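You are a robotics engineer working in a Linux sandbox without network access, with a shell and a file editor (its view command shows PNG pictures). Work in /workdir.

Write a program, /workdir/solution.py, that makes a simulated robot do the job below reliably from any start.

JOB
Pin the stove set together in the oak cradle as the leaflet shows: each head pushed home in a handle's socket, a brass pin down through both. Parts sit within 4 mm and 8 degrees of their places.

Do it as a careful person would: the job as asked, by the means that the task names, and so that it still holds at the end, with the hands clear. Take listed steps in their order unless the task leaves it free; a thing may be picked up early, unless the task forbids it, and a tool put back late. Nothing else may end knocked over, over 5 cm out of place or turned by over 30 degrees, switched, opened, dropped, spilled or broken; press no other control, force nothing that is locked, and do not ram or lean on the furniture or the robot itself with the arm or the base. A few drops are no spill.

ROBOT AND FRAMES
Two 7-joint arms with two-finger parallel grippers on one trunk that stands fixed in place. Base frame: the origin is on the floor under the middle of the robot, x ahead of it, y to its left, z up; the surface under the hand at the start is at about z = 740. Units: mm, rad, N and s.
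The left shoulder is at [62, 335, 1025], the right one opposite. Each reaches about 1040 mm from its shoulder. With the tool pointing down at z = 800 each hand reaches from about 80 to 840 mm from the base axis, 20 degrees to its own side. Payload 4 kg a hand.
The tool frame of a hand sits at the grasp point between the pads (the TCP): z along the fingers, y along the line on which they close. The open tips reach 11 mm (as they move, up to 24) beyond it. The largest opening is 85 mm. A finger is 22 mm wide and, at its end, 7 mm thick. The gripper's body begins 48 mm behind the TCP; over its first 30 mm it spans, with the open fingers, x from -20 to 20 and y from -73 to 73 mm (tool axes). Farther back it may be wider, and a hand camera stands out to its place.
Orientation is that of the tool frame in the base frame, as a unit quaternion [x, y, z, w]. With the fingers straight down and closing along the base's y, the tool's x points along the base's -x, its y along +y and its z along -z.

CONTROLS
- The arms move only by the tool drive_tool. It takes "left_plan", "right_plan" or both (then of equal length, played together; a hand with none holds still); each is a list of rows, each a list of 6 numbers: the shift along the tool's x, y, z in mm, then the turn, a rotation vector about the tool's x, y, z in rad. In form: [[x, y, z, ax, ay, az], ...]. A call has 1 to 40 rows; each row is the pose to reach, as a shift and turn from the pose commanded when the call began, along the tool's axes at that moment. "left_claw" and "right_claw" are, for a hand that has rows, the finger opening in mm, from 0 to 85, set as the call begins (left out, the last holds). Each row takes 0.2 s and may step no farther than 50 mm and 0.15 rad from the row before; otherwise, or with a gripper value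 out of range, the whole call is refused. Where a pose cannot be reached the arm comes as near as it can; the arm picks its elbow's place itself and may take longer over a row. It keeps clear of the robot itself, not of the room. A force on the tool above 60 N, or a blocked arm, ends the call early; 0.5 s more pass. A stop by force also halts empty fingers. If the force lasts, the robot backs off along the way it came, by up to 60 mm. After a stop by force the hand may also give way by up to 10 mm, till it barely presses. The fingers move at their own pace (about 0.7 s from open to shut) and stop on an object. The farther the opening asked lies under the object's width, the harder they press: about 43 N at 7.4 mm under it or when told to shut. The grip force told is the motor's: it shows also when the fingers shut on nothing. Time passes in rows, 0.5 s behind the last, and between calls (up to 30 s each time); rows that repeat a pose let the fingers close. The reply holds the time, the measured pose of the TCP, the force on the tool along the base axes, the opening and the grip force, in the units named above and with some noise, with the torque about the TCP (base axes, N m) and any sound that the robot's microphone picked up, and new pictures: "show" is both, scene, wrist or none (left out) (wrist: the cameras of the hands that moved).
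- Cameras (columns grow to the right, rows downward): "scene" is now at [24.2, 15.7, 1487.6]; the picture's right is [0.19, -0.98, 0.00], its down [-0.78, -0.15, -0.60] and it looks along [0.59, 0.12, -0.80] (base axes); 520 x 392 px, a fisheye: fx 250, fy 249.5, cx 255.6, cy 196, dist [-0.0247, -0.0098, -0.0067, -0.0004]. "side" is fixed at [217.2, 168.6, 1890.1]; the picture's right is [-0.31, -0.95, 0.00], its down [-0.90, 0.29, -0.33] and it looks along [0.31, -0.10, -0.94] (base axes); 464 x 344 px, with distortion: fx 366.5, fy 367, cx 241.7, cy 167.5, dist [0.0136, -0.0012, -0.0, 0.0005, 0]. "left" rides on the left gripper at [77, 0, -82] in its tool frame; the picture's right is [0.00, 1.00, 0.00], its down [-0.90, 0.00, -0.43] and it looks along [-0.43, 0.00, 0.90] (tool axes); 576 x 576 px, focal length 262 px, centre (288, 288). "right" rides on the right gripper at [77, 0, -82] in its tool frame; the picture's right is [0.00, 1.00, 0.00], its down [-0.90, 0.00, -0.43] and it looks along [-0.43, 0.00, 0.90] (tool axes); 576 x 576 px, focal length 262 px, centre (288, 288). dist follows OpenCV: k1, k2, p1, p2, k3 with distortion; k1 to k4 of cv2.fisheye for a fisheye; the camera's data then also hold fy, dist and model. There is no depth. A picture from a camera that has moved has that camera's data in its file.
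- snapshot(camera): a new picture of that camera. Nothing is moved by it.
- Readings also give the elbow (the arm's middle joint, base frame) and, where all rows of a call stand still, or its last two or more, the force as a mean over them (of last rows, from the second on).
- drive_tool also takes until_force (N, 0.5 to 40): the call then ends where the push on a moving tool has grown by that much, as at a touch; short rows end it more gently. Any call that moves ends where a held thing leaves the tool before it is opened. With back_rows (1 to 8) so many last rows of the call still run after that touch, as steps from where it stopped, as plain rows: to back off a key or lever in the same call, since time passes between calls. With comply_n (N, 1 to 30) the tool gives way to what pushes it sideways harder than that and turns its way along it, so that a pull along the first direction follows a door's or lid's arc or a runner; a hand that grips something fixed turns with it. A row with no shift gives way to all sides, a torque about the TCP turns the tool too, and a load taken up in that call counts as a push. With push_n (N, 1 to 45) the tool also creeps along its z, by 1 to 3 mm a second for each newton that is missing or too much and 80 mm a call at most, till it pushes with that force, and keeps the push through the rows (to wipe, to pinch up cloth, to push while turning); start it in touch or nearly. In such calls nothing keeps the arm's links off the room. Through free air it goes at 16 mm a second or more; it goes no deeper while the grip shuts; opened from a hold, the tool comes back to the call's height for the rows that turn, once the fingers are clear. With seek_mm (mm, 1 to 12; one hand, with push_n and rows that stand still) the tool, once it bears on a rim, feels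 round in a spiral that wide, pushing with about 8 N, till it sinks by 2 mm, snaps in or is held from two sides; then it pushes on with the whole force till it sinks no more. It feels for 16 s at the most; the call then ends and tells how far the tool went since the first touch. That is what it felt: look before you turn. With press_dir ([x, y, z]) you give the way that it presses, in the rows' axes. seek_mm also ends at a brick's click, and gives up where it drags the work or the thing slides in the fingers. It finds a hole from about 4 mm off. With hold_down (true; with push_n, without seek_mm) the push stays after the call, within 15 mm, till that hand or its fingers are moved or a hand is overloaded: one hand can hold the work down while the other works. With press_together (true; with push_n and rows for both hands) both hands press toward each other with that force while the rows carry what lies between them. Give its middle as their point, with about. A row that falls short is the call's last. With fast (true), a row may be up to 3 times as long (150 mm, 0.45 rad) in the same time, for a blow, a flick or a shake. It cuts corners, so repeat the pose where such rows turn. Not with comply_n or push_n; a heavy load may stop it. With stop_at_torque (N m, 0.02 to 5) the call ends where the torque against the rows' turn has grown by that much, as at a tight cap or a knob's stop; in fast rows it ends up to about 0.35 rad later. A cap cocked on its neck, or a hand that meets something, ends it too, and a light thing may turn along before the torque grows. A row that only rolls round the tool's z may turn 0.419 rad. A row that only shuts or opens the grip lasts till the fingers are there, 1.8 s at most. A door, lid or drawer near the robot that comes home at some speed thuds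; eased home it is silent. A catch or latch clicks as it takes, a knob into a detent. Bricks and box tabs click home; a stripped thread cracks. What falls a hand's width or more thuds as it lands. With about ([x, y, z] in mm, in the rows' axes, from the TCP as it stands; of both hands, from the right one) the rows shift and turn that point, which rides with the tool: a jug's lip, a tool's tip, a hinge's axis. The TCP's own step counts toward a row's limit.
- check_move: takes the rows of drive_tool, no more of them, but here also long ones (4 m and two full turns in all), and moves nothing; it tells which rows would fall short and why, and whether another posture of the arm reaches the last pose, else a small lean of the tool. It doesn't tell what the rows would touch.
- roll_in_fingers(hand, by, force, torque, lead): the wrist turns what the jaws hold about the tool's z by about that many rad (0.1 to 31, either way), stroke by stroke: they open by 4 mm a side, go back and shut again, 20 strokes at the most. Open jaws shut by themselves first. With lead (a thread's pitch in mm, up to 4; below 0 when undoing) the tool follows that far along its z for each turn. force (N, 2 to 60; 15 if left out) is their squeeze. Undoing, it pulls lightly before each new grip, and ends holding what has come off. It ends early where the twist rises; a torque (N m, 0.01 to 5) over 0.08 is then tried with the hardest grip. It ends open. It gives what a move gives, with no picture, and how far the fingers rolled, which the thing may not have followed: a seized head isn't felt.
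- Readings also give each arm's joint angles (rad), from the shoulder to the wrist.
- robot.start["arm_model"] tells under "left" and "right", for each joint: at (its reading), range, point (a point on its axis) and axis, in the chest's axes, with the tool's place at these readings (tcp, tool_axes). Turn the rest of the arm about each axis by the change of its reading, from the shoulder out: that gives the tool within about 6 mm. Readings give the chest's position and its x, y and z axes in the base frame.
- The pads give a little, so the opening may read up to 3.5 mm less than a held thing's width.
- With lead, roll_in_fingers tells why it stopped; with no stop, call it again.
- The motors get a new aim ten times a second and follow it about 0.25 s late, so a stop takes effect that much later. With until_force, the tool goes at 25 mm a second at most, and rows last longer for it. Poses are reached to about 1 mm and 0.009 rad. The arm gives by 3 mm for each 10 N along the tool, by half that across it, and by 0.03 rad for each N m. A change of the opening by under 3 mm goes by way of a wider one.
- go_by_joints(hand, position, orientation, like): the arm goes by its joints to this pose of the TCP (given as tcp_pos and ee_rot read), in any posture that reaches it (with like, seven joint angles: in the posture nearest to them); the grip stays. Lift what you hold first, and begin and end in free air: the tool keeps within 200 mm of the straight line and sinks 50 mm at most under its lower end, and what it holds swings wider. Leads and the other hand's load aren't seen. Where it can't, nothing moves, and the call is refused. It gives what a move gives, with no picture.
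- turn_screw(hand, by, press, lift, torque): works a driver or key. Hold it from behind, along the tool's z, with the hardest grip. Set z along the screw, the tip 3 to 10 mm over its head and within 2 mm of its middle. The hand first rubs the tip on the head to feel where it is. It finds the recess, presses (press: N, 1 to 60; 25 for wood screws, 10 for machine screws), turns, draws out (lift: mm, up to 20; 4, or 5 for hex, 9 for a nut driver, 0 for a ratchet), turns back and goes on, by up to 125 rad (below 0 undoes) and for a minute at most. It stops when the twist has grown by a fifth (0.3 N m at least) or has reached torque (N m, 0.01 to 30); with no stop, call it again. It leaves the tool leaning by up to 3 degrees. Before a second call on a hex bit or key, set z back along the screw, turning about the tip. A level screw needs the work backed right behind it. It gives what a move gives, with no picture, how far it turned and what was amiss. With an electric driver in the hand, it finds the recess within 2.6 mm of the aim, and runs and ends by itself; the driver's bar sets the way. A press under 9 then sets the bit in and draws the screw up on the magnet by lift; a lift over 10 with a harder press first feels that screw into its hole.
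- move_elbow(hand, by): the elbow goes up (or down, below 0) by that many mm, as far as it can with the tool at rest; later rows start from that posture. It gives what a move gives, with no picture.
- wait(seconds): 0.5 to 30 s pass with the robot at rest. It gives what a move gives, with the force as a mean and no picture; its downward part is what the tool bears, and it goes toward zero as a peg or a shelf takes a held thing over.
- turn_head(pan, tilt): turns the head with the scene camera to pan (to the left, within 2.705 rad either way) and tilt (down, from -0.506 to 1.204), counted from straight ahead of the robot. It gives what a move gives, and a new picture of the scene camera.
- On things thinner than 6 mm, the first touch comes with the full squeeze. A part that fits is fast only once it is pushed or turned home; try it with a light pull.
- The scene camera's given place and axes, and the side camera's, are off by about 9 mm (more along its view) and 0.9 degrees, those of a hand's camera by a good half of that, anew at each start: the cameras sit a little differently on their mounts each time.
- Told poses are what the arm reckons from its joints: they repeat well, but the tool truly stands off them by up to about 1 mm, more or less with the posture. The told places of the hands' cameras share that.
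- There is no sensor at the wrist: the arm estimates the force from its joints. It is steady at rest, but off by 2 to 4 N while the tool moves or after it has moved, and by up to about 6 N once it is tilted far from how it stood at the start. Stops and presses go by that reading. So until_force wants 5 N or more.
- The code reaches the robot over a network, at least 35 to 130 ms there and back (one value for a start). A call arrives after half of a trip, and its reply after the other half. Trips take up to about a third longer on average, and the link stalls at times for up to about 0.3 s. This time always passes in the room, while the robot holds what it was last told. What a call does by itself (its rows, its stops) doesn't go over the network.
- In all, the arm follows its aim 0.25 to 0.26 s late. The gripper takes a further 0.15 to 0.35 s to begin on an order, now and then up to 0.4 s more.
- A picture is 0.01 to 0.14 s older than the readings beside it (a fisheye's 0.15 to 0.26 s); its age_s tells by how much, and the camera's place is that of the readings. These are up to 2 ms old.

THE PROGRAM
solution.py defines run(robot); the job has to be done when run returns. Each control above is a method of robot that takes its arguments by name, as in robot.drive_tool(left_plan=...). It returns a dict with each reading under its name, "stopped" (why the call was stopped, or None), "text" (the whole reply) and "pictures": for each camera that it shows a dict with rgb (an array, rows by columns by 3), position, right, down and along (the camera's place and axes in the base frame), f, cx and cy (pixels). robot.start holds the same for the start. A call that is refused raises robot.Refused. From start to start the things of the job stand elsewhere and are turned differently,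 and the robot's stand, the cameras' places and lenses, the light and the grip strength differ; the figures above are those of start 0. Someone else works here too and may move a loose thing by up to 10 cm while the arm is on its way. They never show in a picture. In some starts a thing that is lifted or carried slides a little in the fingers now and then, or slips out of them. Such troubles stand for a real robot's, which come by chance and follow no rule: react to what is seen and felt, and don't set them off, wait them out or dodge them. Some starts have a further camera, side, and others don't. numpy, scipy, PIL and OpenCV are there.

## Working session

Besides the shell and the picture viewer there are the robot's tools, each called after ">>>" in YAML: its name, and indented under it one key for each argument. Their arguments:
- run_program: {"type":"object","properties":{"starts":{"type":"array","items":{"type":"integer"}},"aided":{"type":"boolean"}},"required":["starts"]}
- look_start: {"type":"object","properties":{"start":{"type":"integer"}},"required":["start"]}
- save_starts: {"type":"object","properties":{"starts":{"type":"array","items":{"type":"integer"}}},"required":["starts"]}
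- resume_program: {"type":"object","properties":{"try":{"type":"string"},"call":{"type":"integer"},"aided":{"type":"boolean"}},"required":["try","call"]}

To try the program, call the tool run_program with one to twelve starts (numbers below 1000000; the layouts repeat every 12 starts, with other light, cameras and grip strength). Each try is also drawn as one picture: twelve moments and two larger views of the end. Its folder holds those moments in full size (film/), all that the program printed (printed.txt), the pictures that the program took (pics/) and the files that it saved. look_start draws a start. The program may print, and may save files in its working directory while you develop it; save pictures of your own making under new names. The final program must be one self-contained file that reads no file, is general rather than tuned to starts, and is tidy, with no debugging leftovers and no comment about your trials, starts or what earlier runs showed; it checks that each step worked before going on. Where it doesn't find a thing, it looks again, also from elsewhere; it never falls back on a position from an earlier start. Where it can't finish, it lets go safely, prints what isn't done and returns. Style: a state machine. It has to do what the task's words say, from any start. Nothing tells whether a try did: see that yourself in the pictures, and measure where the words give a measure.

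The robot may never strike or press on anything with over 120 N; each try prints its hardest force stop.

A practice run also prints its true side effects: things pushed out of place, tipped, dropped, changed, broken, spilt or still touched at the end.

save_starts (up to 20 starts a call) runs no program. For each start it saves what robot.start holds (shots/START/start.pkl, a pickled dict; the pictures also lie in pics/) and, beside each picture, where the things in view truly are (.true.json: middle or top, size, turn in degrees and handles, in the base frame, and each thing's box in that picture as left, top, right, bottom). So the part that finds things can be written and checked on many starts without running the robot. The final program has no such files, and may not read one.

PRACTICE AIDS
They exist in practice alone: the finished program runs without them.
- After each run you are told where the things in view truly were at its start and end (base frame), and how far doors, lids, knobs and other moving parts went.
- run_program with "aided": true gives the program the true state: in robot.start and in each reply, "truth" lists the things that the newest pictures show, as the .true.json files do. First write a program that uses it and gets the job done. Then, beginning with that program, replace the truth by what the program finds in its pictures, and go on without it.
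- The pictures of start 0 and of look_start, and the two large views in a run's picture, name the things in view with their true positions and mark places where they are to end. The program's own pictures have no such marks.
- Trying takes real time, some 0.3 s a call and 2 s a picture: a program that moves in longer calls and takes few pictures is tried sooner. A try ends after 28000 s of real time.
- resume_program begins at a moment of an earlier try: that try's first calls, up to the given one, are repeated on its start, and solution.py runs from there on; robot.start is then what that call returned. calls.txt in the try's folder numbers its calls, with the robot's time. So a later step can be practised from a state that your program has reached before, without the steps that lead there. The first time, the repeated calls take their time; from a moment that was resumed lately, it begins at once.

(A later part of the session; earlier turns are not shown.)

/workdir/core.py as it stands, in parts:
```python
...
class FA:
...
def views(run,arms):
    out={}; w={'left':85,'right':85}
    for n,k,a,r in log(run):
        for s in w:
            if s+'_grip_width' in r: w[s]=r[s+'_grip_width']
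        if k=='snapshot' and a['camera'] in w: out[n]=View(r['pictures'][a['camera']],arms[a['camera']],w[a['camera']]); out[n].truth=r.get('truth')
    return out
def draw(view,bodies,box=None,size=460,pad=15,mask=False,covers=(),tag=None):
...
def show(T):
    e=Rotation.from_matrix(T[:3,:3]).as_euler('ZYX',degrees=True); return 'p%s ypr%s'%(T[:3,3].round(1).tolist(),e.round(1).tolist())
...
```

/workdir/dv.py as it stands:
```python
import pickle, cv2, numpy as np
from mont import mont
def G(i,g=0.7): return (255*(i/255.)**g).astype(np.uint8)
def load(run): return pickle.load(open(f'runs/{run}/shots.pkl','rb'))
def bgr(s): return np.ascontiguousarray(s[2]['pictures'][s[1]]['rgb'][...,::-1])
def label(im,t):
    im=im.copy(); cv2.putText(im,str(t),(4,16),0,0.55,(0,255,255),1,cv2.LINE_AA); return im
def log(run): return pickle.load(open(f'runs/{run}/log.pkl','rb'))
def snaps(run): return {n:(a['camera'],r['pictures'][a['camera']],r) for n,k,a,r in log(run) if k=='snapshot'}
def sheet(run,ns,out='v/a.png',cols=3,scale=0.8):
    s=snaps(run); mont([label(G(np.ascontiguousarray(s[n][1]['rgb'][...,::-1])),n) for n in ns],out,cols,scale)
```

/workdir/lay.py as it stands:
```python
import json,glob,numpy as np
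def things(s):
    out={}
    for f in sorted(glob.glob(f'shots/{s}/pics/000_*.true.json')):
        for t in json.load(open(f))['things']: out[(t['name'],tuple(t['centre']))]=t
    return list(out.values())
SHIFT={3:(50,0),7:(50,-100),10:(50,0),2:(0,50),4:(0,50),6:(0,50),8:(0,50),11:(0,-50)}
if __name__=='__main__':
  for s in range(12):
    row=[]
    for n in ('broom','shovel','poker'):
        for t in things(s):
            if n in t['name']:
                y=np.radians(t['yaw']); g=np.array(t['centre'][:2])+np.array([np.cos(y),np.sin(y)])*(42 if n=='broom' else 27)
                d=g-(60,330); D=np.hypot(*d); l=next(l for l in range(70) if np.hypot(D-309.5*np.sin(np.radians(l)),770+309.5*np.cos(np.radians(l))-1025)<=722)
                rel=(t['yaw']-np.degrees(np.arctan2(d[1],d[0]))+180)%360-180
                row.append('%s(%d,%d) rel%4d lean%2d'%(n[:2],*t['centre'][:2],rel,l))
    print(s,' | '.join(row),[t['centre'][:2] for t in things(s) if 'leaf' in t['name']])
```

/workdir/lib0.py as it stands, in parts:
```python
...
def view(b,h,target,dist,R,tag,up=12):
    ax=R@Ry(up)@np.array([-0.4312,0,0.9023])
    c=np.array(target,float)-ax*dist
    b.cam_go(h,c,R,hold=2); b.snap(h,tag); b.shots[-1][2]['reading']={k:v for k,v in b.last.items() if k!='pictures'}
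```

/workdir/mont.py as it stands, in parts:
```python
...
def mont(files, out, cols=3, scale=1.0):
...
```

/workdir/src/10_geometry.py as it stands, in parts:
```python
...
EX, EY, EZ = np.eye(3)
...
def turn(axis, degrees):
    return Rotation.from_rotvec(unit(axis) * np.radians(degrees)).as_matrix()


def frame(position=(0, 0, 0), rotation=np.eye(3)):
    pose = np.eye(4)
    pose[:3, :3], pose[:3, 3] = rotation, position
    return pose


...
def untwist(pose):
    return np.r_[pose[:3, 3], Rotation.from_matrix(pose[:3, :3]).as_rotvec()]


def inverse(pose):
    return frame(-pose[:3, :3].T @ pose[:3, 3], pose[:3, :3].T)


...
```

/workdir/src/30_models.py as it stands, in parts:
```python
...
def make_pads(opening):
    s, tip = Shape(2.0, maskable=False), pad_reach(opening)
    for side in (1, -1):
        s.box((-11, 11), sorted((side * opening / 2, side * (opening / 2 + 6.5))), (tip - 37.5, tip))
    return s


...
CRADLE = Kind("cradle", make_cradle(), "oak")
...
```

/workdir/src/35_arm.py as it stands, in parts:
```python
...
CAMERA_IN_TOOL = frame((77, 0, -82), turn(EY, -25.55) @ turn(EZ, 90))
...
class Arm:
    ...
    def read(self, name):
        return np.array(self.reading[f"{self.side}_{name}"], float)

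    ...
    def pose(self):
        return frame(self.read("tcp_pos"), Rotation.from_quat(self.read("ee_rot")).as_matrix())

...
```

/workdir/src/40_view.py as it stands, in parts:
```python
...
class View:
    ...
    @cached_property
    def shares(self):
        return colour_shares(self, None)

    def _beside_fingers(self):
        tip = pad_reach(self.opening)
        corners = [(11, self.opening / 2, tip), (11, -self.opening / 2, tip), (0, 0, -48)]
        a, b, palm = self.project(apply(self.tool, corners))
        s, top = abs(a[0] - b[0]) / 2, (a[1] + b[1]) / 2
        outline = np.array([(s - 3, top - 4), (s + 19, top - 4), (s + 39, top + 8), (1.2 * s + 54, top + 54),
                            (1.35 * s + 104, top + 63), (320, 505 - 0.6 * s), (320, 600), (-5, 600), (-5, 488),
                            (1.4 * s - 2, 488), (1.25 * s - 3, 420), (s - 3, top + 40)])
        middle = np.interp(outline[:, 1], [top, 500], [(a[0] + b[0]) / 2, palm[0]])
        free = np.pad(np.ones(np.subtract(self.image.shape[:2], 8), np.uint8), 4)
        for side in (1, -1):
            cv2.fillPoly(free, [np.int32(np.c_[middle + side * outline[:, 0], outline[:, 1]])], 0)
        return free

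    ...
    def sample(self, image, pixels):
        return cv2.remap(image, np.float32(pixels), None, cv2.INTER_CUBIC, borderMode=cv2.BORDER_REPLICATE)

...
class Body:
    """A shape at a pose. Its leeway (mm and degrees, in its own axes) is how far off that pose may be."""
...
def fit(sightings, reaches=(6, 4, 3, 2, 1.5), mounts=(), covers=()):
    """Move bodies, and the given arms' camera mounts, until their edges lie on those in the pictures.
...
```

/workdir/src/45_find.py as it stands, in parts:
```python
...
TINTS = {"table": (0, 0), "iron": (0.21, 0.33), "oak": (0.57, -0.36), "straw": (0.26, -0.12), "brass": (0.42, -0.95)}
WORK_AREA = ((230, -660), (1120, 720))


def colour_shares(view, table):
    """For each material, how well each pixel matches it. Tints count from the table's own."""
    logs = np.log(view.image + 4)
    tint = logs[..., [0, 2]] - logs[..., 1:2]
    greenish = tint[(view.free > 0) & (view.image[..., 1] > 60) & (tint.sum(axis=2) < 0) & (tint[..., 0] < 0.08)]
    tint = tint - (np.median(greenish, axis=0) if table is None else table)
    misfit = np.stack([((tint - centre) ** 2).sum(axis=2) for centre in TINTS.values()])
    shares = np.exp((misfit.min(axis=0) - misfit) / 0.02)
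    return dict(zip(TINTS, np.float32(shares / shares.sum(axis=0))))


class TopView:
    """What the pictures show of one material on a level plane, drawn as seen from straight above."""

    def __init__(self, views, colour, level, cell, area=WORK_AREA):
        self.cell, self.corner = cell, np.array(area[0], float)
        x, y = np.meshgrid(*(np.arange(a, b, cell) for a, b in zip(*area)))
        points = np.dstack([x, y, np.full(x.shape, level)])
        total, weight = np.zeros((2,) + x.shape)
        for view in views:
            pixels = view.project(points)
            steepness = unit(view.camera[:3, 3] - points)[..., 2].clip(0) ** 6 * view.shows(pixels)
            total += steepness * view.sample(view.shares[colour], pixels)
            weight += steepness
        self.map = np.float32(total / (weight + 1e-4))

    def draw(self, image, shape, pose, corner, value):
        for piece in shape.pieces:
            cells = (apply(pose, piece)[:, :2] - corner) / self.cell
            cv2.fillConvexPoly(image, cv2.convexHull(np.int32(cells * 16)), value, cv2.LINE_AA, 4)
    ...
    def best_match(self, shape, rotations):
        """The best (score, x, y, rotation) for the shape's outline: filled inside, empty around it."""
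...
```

View /workdir/v/a.png

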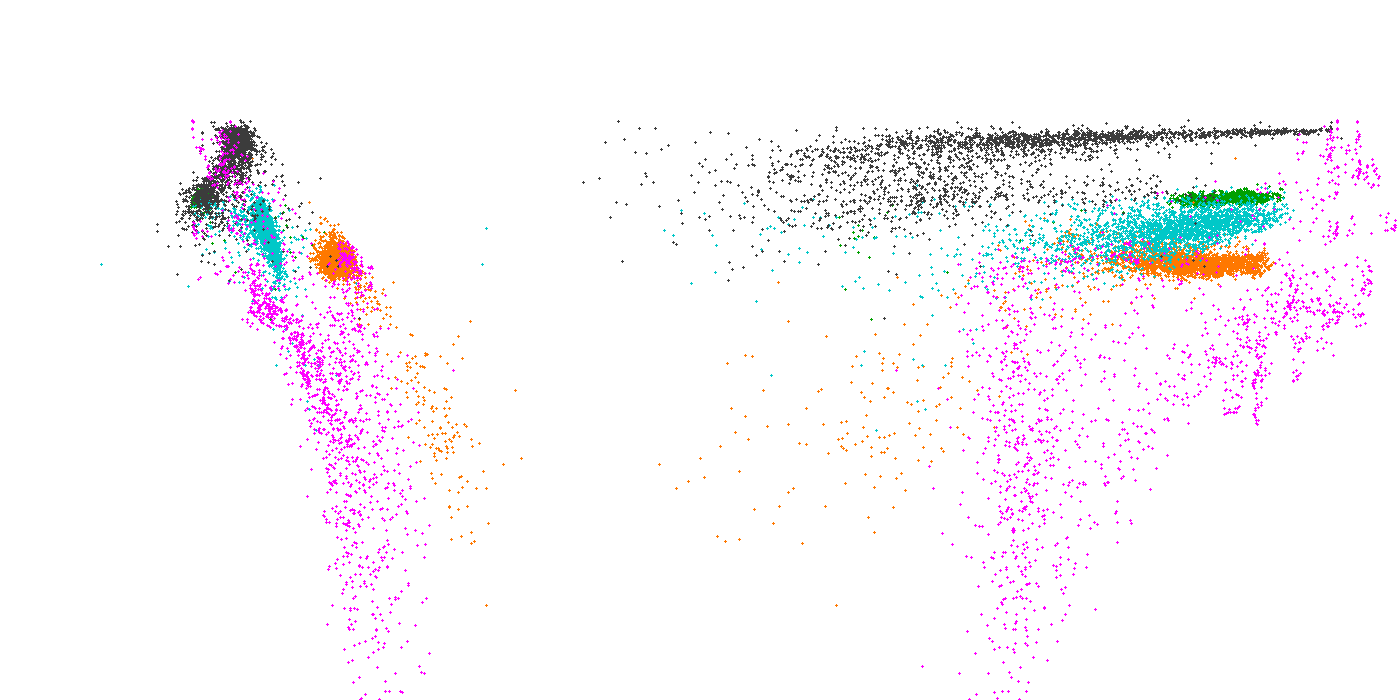

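```bash
cd /workdir && python3 - <<'E'
p='/workdir/src/45_find.py'; s=open(p).read()
a=s.index('TINTS ='); b=s.index('class TopView')
s=s[:a]+'''WORK_AREA = ((230, -660), (1120, 720))


def table_colour(views):
    """The table's red and blue tint and its brightness, as logarithms."""
    tints = np.vstack([view.tints[view.free > 0][::7] for view in views])
    red, blue, light = tints.T
    return np.median(tints[(red + blue < -0.1) & (red < 0.1) & (light > 4.2)], axis=0)


def material_share(view, material):
    """From 0 to 1, how well each pixel's colour, counted from the table's, fits the material."""
    red, blue, light = np.moveaxis(view.tints - view.arm.table_colour, 2, 0)

    def over(value, limit, softness=0.06):
        return np.clip((value - limit) / softness + 0.5, 0, 1)

    def within(value, low, high, softness=0.06):
        return over(value, low, softness) * over(high, value, softness)

    if material == "table":
        return within(red, -0.08, 0.06) * within(blue, -0.08, 0.07) * over(light, -0.6, 0.3)
    if material == "iron":
        dark = over(-light, 0.5, 0.3) * over(blue, -0.14) * over(0.22, red)
        return np.maximum(dark, over(blue, 0.08) * over(red, 0.03))
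    if material == "straw":
        return within(red, 0.07, 0.26) * within(blue, -0.32, 0.03) * over(light, -1.0, 0.3)
    yellow = over(0.17, blue + 2 * red, 0.15)
    return yellow * over(-0.3, blue, 0.1) if material == "brass" else (1 - yellow) * over(red, 0.26)


'''+s[b:]
s=s.replace("view.sample(view.shares[colour], pixels)","view.sample(np.float32(material_share(view, colour)), pixels)")
open(p,'w').write(s)
p='/workdir/src/40_view.py'; s=open(p).read()
s=s.replace('''    def shares(self):
        return colour_shares(self, None)
''','''    def tints(self):
        red, green, blue = np.moveaxis(np.log(self.image + 4), 2, 0)
        return np.dstack([red - green, blue - green, green])
''')
s=s.replace('''(1.4 * s - 2, 488), (1.25 * s - 3, 420), (s - 3, top + 40)])''','''(min(1.4 * s, 0.8 * s + 18) - 3, 488), (min(1.25 * s, s + 2) - 3, 420),
                            (0.82 * s - 1, top + 45)])''')
open(p,'w').write(s)
E
cat > t10.py <<'E'
from core import *
import time
pal=np.array([(60,140,60),(200,200,200),(30,110,220),(140,230,230),(255,0,255)],float); MS=('table','iron','oak','straw','brass')
ims=[]
for s in (0,3,7,8):
    A={'left':FA('left'),'right':FA('right')}; V=list(views(f'009_start{s}',A).values())
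    for a in A.values(): a.table_colour=table_colour([v for v in V if v.arm is a])
    for i in (0,2,6):
        ims.append(np.uint8((np.stack([material_share(V[i],m) for m in MS],-1)@pal).clip(0,255)*V[i].free[...,None]))
    T=[TopView([V[i] for i in (0,1,2,6)],c,752,2.5).map for c in MS]
    ims.append(np.uint8((np.stack(T,-1)@pal).clip(0,255)).transpose(1,0,2)[::-1,::-1].copy())
mont(ims,'v/a.png',4,0.6)
for s in range(12):
    A={'left':FA('left'),'right':FA('right')}; V=list(views(f'009_start{s}',A).values())
    for a in A.values(): a.table_colour=table_colour([v for v in V if v.arm is a])
    t=time.time(); T=TopView([V[i] for i in (0,1,2,6)],'oak',752,3)
    sc,x,y,R=T.best_match(CRADLE.shape,[turn(EZ,a) for a in range(-30,31,2)])
    c=Body(CRADLE.shape,frame((x,y,740),R),(10,10,2,0.2,0.2,3)); p0=c.pose
    fit([(c,V[i]) for i in (2,6)],(8,6,4,3,2))
    fit([(c,v) for v in V[2:]]+[(Body(make_pads(v.opening),v.tool,(.1,.2,.5,0,0,0)),v) for v in V[2:]],(10,8,6,4,3,2,1.5,1.5),mounts=list(A.values()))
    print(s,round(sc,2),(p0[:2,3]-c.pose[:2,3]).round(1),show(c.pose),round(c.support,2),[(untwist(inverse(CAMERA_IN_TOOL)@a.mount)*[1,1,1,1e3,1e3,1e3]).round(1).tolist() for a in A.values()],'%.1fs'%(time.time()-t))
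E
python3 t10.py
```

```text
0 0.92 [1.8 7.3] p[638.2, 88.7, 740.4] ypr[-0.0, -0.0, 0.0] 0.92 [[-3.7, 1.0, 0.6, 4.7, -1.9, 4.8], [3.0, -1.0, 1.3, 5.2, 3.0, -0.3]] 1.2s
1 0.95 [-7.5 -6.7] p[638.5, 87.7, 740.7] ypr[-0.0, -0.2, 0.1] 0.86 [[-1.6, 2.9, 2.4, -1.2, -1.1, -6.5], [-1.7, 3.5, 2.9, -7.3, -8.1, 1.9]] 1.2s
2 0.93 [0.2 5.7] p[636.8, 138.3, 744.8] ypr[0.1, 0.0, -0.1] 0.9 [[3.1, 2.4, -0.5, -5.8, 3.1, -3.7], [-1.7, -4.4, 1.0, -1.4, 0.1, -9.9]] 1.2s
3 0.9 [-3.1  0.2] p[688.1, 95.8, 737.6] ypr[-0.5, 0.4, -0.6] 0.57 [[1.4, -1.7, 1.4, -9.9, -14.1, 1.4], [0.4, 1.5, -3.8, 4.2, -1.3, 10.2]] 1.2s
4 0.93 [1.6 2.5] p[638.4, 138.5, 739.5] ypr[-0.2, 0.1, -0.1] 0.9 [[0.4, 1.0, -11.8, -0.6, 0.1, 7.2], [0.9, 1.7, -1.6, 6.1, -0.6, -10.0]] 1.2s
5 0.91 [-3.4  0.1] p[637.4, 89.9, 738.1] ypr[-0.5, 0.1, -0.0] 0.91 [[-2.6, 4.0, -4.8, 7.3, -4.2, 0.3], [2.1, 2.1, -2.6, 3.9, 4.1, 8.5]] 1.2s
6 0.93 [-4.1 -7.7] p[638.1, 139.7, 735.4] ypr[0.0, 0.1, -0.0] 0.72 [[0.2, -3.1, 3.3, -16.1, -10.0, 6.1], [-0.9, 2.2, -3.8, -0.4, -3.8, -2.5]] 1.2s
7 0.92 [-2.3  1.2] p[687.3, -10.2, 740.4] ypr[-0.0, 0.0, 0.0] 0.66 [[3.3, -7.2, 1.6, -32.3, -32.2, -7.6], [0.8, -1.7, -4.8, -2.2, 2.2, -11.6]] 1.1s
8 0.85 [2.1 1.1] p[640.9, 133.9, 740.3] ypr[0.8, -0.5, -0.5] 0.53 [[-3.4, -0.6, -2.0, -12.6, 20.2, -0.2], [-1.2, 1.0, -0.2, -0.1, 0.7, -17.1]] 1.2s
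9 0.81 [ 7.7 -2. ] p[638.3, 89.0, 746.4] ypr[-0.4, 0.0, -0.1] 0.82 [[-2.8, -0.7, -0.2, 2.0, -4.7, -1.3], [2.2, -0.4, 8.9, -2.3, 10.1, 6.9]] 1.2s
10 0.92 [-2.   0.8] p[687.0, 95.2, 738.6] ypr[0.4, -0.2, 0.1] 0.61 [[-3.4, 2.3, 2.0, -3.4, 3.7, -1.8], [-2.1, 2.4, -2.1, 8.2, 2.4, -13.3]] 1.2s
11 0.83 [5.3 5.9] p[637.7, 39.1, 741.7] ypr[-0.0, -0.1, -0.1] 0.9 [[-0.8, 1.0, 1.0, -3.0, -10.5, -9.0], [1.6, -6.5, 3.4, -1.6, 9.1, 4.0]] 1.1s
```

View /workdir/v/a.png

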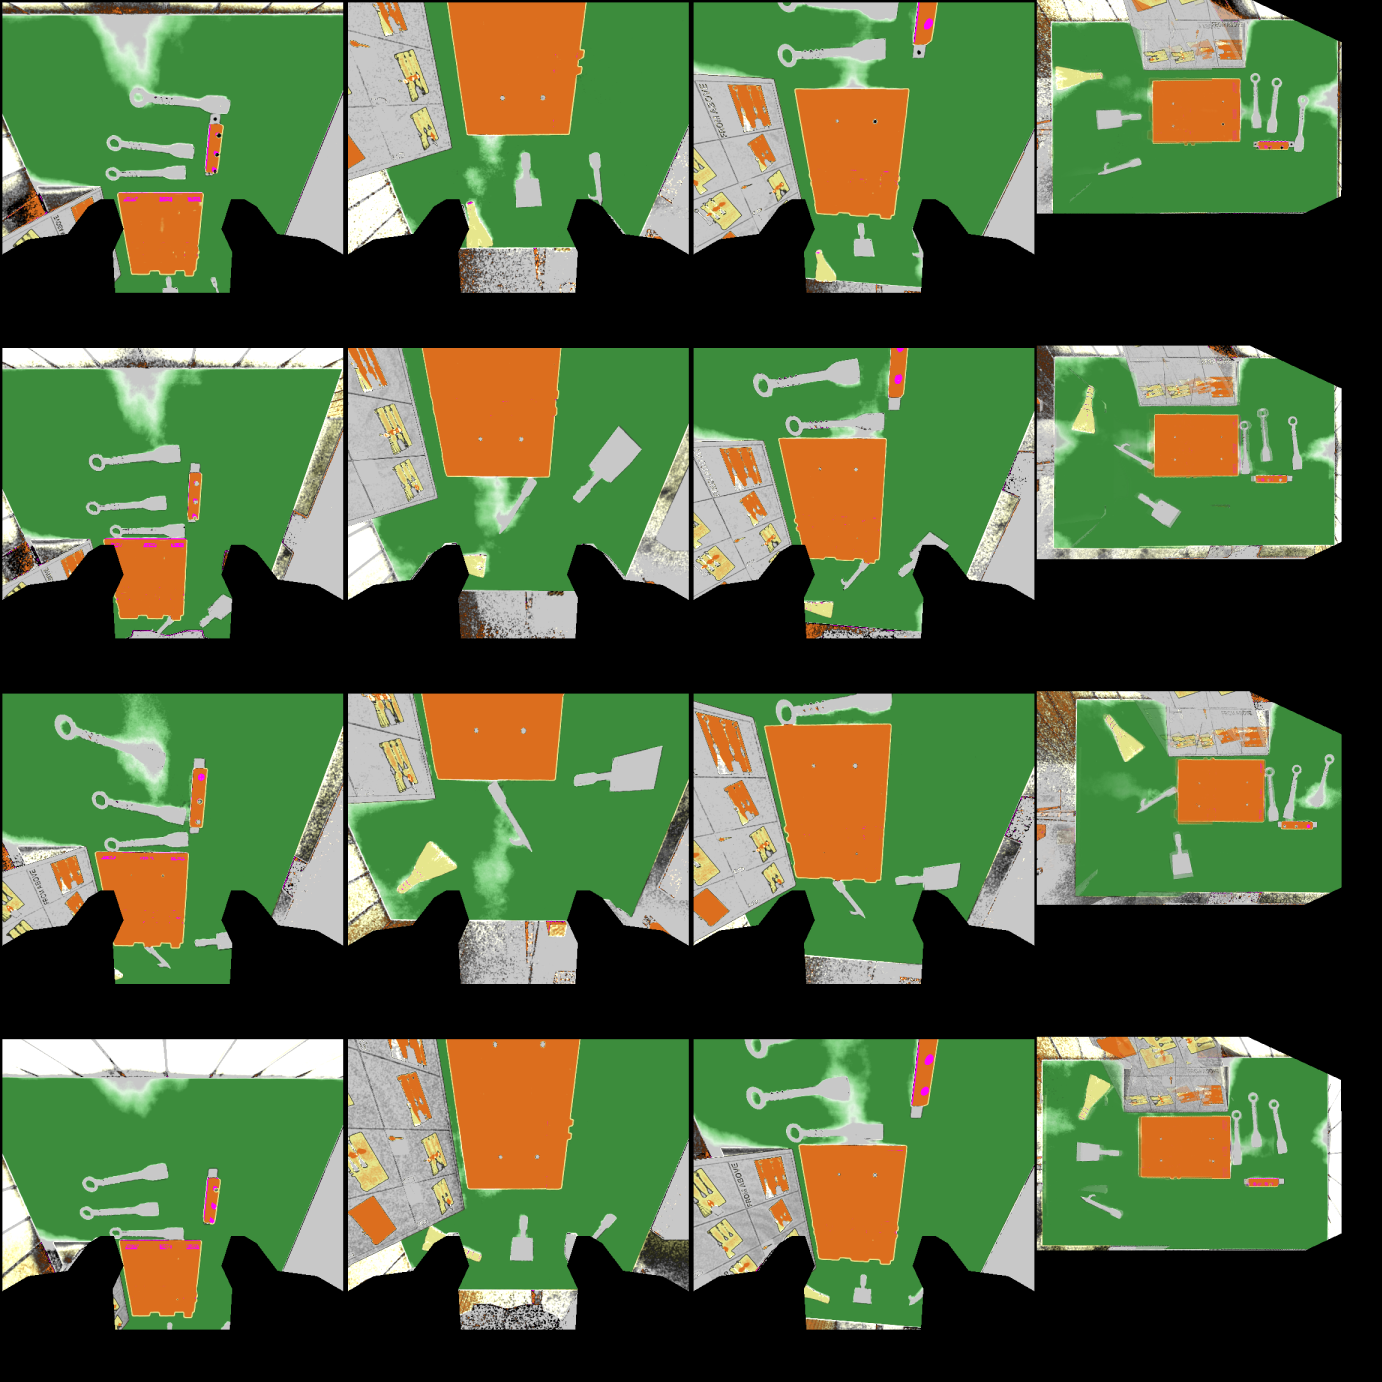

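```bash
cd /workdir && cat > t12.py <<'E'
from core import *
from lay import SHIFT
ims=[]
for s in (3,7,8):
    A={'left':FA('left'),'right':FA('right')}; V=list(views(f'009_start{s}',A).values()); print(V[0].focal,V[2].focal,V[2].centre)
    dx,dy=SHIFT.get(s,(0,0)); c=Body(CRADLE.shape,frame((638.1+dx,88.9+dy,740)),(1,1,0.3,0.02,0.02,.3))
    fit([(c,v) for v in V[2:]],(10,8,6,4,3,2,1.5,1.5),mounts=list(A.values()))
    print(s,show(c.pose),round(c.support,2),[(untwist(inverse(CAMERA_IN_TOOL)@a.mount)*[1,1,1,1e3,1e3,1e3]).round(1).tolist() for a in A.values()])
    for i in (3,4,8): ims.append(draw(V[i],[c,Body(make_pads(85),V[i].tool)],size=460,box=(0,0,576,576),tag=s))
mont(ims,'v/a.png',3)
E
python3 t12.py
```

```text
262.2 262.2 [287.5 287.5]
3 p[687.6, 90.6, 739.6] ypr[-0.2, -0.0, 0.0] 0.92 [[0.1, 4.5, 4.7, -6.4, -7.9, -2.3], [2.7, -1.4, -11.5, 6.5, -5.0, 1.3]]
262.2 262.2 [287.5 287.5]
7 p[688.3, -11.6, 739.9] ypr[-0.6, 0.0, 0.0] 0.81 [[-6.0, 0.2, 12.7, 4.0, -6.5, 1.8], [3.1, -4.6, -6.2, -7.9, -6.1, -4.5]]
262.2 262.2 [287.5 287.5]
8 p[638.1, 140.2, 739.3] ypr[-0.1, 0.0, 0.0] 0.84 [[4.8, 4.0, -12.2, -0.2, -1.3, 1.7], [2.4, 1.8, 3.7, -10.5, 0.5, 4.9]]
```

View /workdir/v/a.png

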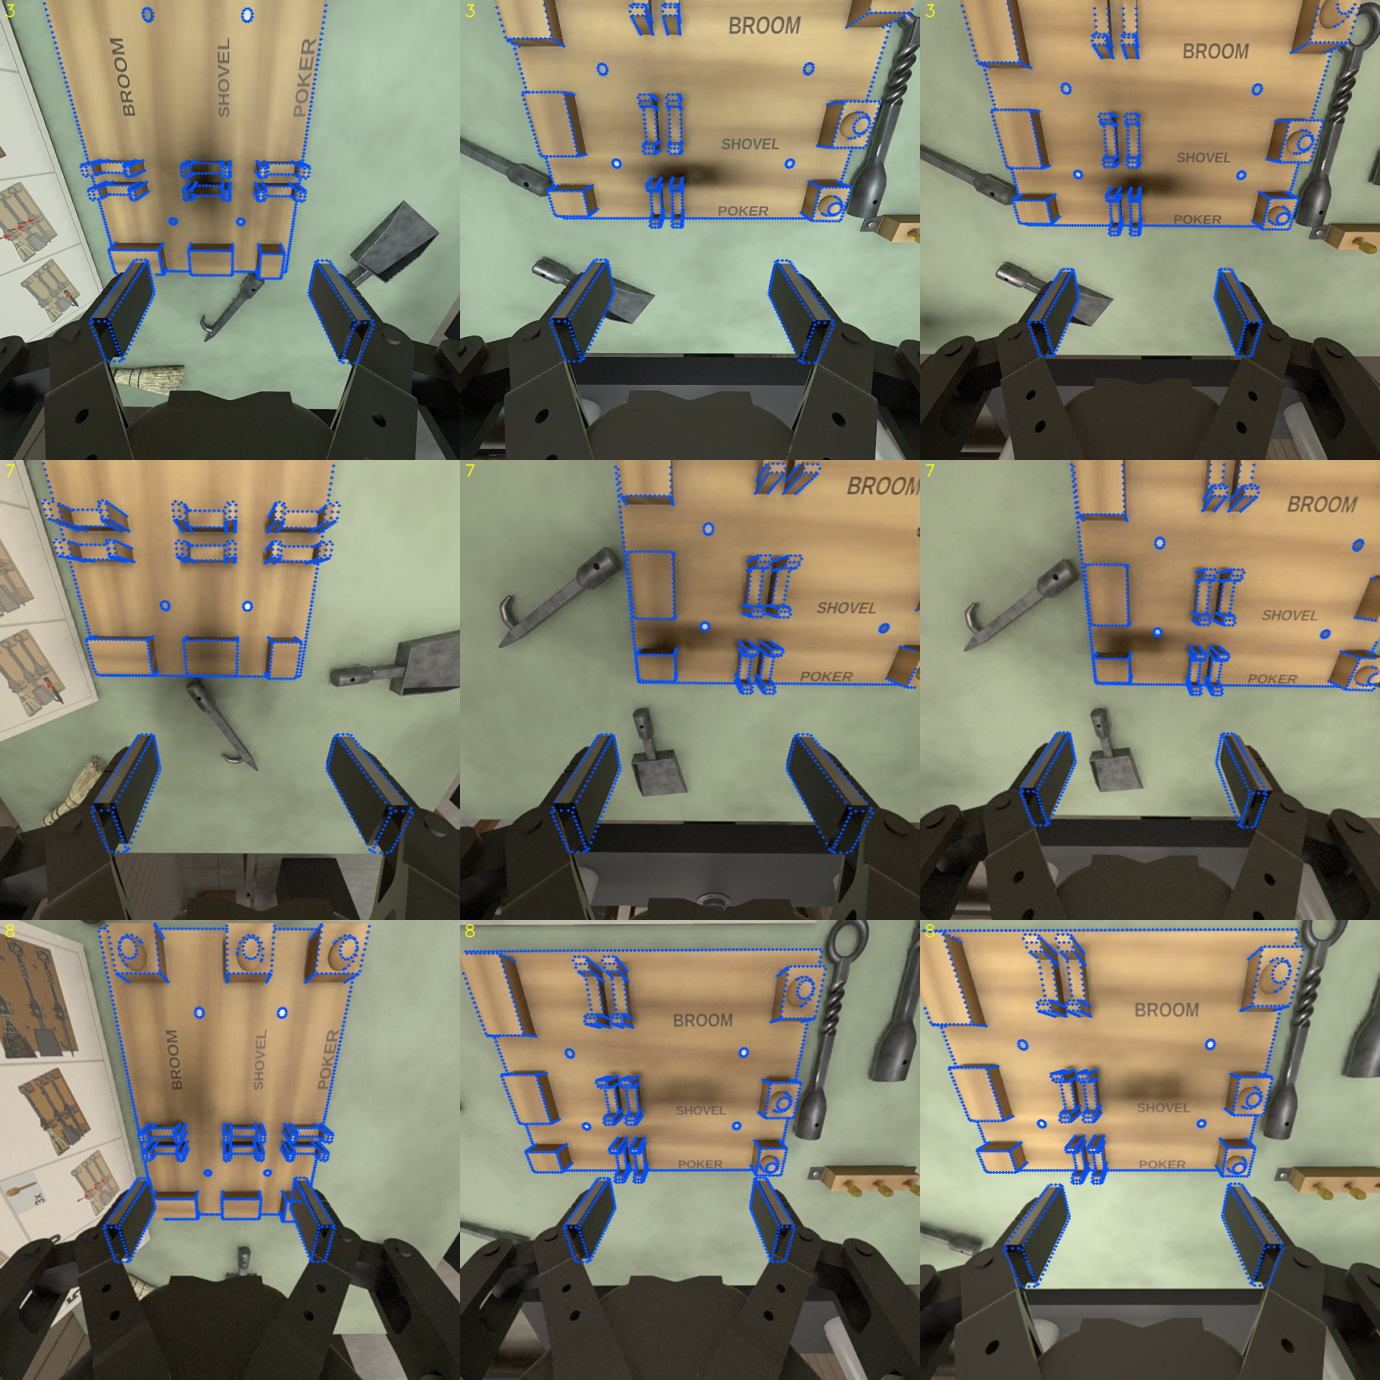

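```bash
cd /workdir && ls && cat build.sh && wc -l src/*.py && cat src/00_head.py src/10_geometry.py src/20_shapes.py
```

```text
__pycache__
build.sh
cal0.npy
core.py
cradle.json
dev_tail.py
dv.py
e1.py
e2.py
e3.py
e4.py
exp_common.py
geo.py
lay.py
lib0.py
mont.py
ofit.py
parts.json
pics
runs
shots
solution.py
src
start0
t1.py
t10.py
t11.py
t12.py
t2.py
t3.py
t4.py
t5.py
t6.py
t7.py
t8.py
t9.py
v
#!/bin/bash
# build.sh [extra files]: concatenates src/*.py (+ extras) into solution.py
cd /workdir; cat src/*.py "$@" > solution.py; python3 -m py_compile solution.py
   15 src/00_head.py
   59 src/10_geometry.py
  130 src/20_shapes.py
  154 src/30_models.py
  156 src/35_arm.py
  144 src/40_view.py
   74 src/45_find.py
  732 total
"""Pin the stove set together in its cradle: three handles, broom, shovel, poker, three pins.

The hand cameras find the things by colour and outline, and place them exactly by fitting the
edges of their models. A state machine (Job) takes the leaflet's steps one by one.
"""
from dataclasses import dataclass
from enum import Enum, auto
from functools import cache, cached_property
from itertools import product

import cv2
import numpy as np
from scipy.spatial import ConvexHull
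from scipy.spatial.transform import Rotation

# ---------------------------------------------------------------- geometry

EX, EY, EZ = np.eye(3)


def unit(v):
    v = np.asarray(v, float)
    return v / np.maximum(np.linalg.norm(v, axis=-1, keepdims=True), 1e-9)


def turn(axis, degrees):
    return Rotation.from_rotvec(unit(axis) * np.radians(degrees)).as_matrix()


def frame(position=(0, 0, 0), rotation=np.eye(3)):
    pose = np.eye(4)
    pose[:3, :3], pose[:3, 3] = rotation, position
    return pose


def twist(six):
    """The pose that a shift (mm) and a rotation vector (rad) describe."""
    return frame(six[:3], Rotation.from_rotvec(six[3:6]).as_matrix())


def untwist(pose):
    return np.r_[pose[:3, 3], Rotation.from_matrix(pose[:3, :3]).as_rotvec()]


def inverse(pose):
    return frame(-pose[:3, :3].T @ pose[:3, 3], pose[:3, :3].T)


def apply(pose, points):
    return np.asarray(points, float) @ pose[:3, :3].T + pose[:3, 3]


def shifted(pose, by):
    return frame(by) @ pose


def heading(vector):
    return np.degrees(np.arctan2(vector[1], vector[0]))


def wrap(degrees):
    return (degrees + 180.0) % 360.0 - 180.0


def angle_between(a, b):
    return np.degrees(np.arccos(np.clip(unit(a) @ unit(b), -1, 1)))


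def gap(a, b):
    """Distance (mm) and angle (degrees) between two poses."""
    six = untwist(inverse(a) @ b)
    return np.linalg.norm(six[:3]), np.degrees(np.linalg.norm(six[3:]))


# ---------------------------------------------------------------- shapes

class Shape:
    """A rigid body made of lofts, with the edges that a camera can see on it."""

    def __init__(self, spacing=3.0, maskable=True):
        self.spacing, self.maskable = spacing, maskable
        self.edges = np.zeros((0, 13))     # point, direction, two face normals, crease flag
        self.pieces = []                   # corners of the convex pieces
        self.planes = []

    def _edge(self, a, b, normal_a, normal_b, crease):
        length = np.linalg.norm(b - a)
        if length < 0.3:
            return
        count = max(1, int(length / self.spacing + 0.37))
        points = a + np.outer((np.arange(count) + 0.5) / count, b - a)
        rest = np.r_[unit(b - a), normal_a, normal_b, crease]
        self.edges = np.vstack([self.edges, np.c_[points, np.tile(rest, (count, 1))]])

    def loft(self, sections, ends=(True, True), edges=True):
        """Add the solid that runs through a row of convex cross sections."""
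        s = np.asarray(sections, float)
        count = s.shape[1]
        ahead = np.roll(s, -1, axis=1)
        middles = s.mean(axis=1)
        normals = unit(np.cross(ahead[1:] - s[:-1], s[1:] - ahead[:-1]))
        outward = (s[1:] + ahead[:-1]) / 2 - (middles[1:] + middles[:-1])[:, None] / 2
        normals *= np.sign((normals * outward).sum(-1).sum(-1))[:, None, None]
        caps = []
        for ring, away in ((s[0], middles[0] - middles[1]), (s[-1], middles[-1] - middles[-2])):
            normal = unit(np.cross(ring[1] - ring[0], ring[2] - ring[1]))
            caps.append(np.tile(normal * np.sign(normal @ away), (count, 1)))
        faces = np.concatenate([caps[:1], normals, caps[1:]])
        for i in range(len(s)):
            if i:
                corners = s[i - 1:i + 1].reshape(-1, 3)
                self.pieces.append(corners)
                self.planes.append(np.unique(ConvexHull(corners).equations.round(3), axis=0))
            rim = edges and (0 < i < len(s) - 1 or ends[i > 0])
            for j in range(count):
                if rim:
                    a, b = faces[i, j], faces[i + 1, j]
                    self._edge(s[i, j], ahead[i, j], a, b, a @ b < 0.85)
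                if i and edges:
                    a, b = faces[i, j - 1], faces[i, j]
                    self._edge(s[i - 1, j], s[i, j], a, b, a @ b < 0.85 and count < 8)
        return self

    def box(self, xs, ys, zs, **options):
        ring = [(ys[0], zs[0]), (ys[1], zs[0]), (ys[1], zs[1]), (ys[0], zs[1])]
        return self.loft([[(x, y, z) for y, z in ring] for x in xs], **options)

    def rod(self, profile, pose=np.eye(4), sides=24, **options):
        """A round solid along x; the profile lists (x, radius) or (x, half width, half height)."""
        a = 2 * np.pi * np.arange(sides) / sides
        rings = [np.c_[np.full(sides, p[0]), p[1] * np.cos(a), p[-1] * np.sin(a)] for p in profile]
        return self.loft(apply(pose, rings), **options)

    def tube(self, path, radii, **options):
        """A round wire bent along a level path."""
        path = np.asarray(path, float)
        across = unit(np.cross(EZ, np.gradient(path, axis=0)))
        a = 2 * np.pi * np.arange(10) / 10
        return self.loft([p + r * (np.outer(np.cos(a), n) + np.outer(np.sin(a), EZ))
                          for p, n, r in zip(path, across, radii)], **options)

    def mark(self, points, normals):
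        """A closed outline drawn on the surface, such as the rim of a hole."""
        normals = np.broadcast_to(normals, np.shape(points))
        for i in range(len(points)):
            normal = unit(normals[i - 1] + normals[i])
            self._edge(points[i - 1], points[i], normal, normal, True)
        return self

    def hides(self, eye, points, grown=-0.2):
        """Which of the points lie behind or inside this body, as seen from the eye."""
        hidden = np.zeros(len(points), bool)
        rays = eye - points
        for planes in self.planes:
            height = points @ planes[:, :3].T + planes[:, 3] - grown
            rate = rays @ planes[:, :3].T
            crossing = -height / np.where(np.abs(rate) < 1e-9, -1e-9, rate)
            enters = np.where(rate < 1e-9, crossing, 0).max(axis=1).clip(0)
            leaves = np.where(rate >= 1e-9, crossing, 1).min(axis=1).clip(None, 1)
            hidden |= enters < leaves
        return hidden

    def visible_edges(self, eye):
        """Indices of the edge points that show from the eye."""
        e = self.edges
        rays = eye - e[:, :3]
        first, second = (e[:, 6:9] * rays).sum(1) > 0, (e[:, 9:12] * rays).sum(1) > 0
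        index = np.flatnonzero((first != second) | (first & (e[:, 12] > 0)))
        lifted = e[index, :3] + 0.3 * unit(e[index, 6:9] + e[index, 9:12])
        return index[~self.hides(eye, lifted)]

    @cached_property
    def points(self):
        """Points some 4 mm apart along all edges."""
        points = np.vstack(self.pieces + [self.edges[:, :3]])
        return points[np.unique((points / 4).round(), axis=0, return_index=True)[1]]

    @cached_property
    def bounds(self):
        corners = np.vstack(self.pieces)
        return corners.min(axis=0), corners.max(axis=0)

    def distance(self, points, within):
        """How near the nearest of the points comes, up to a limit; below 0 if it is inside."""
        low, high = self.bounds
        points = points[((points > low - within) & (points < high + within)).all(axis=1)]
        planes, firsts = np.vstack(self.planes), np.cumsum([0] + [len(p) for p in self.planes[:-1]])
        heights = points @ planes[:, :3].T + planes[:, 3]
        return np.maximum.reduceat(heights, firsts, axis=1).min(initial=within)


def circle(centre, radius, count=12):
    a = 2 * np.pi * np.arange(count) / count
    return np.asarray(centre, float) + radius * np.c_[np.cos(a), np.sin(a), 0 * a]


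def cross_holes(shape, x, rim, radius):
    """Mark both rims of an upright hole through a rod that lies along x."""
    for side in (1, -1):
        points = rim + x * EX
        points[:, 2] = side * np.sqrt(radius ** 2 - points[:, 1] ** 2)
        shape.mark(points, unit(points * (0, 1, 1)))
```

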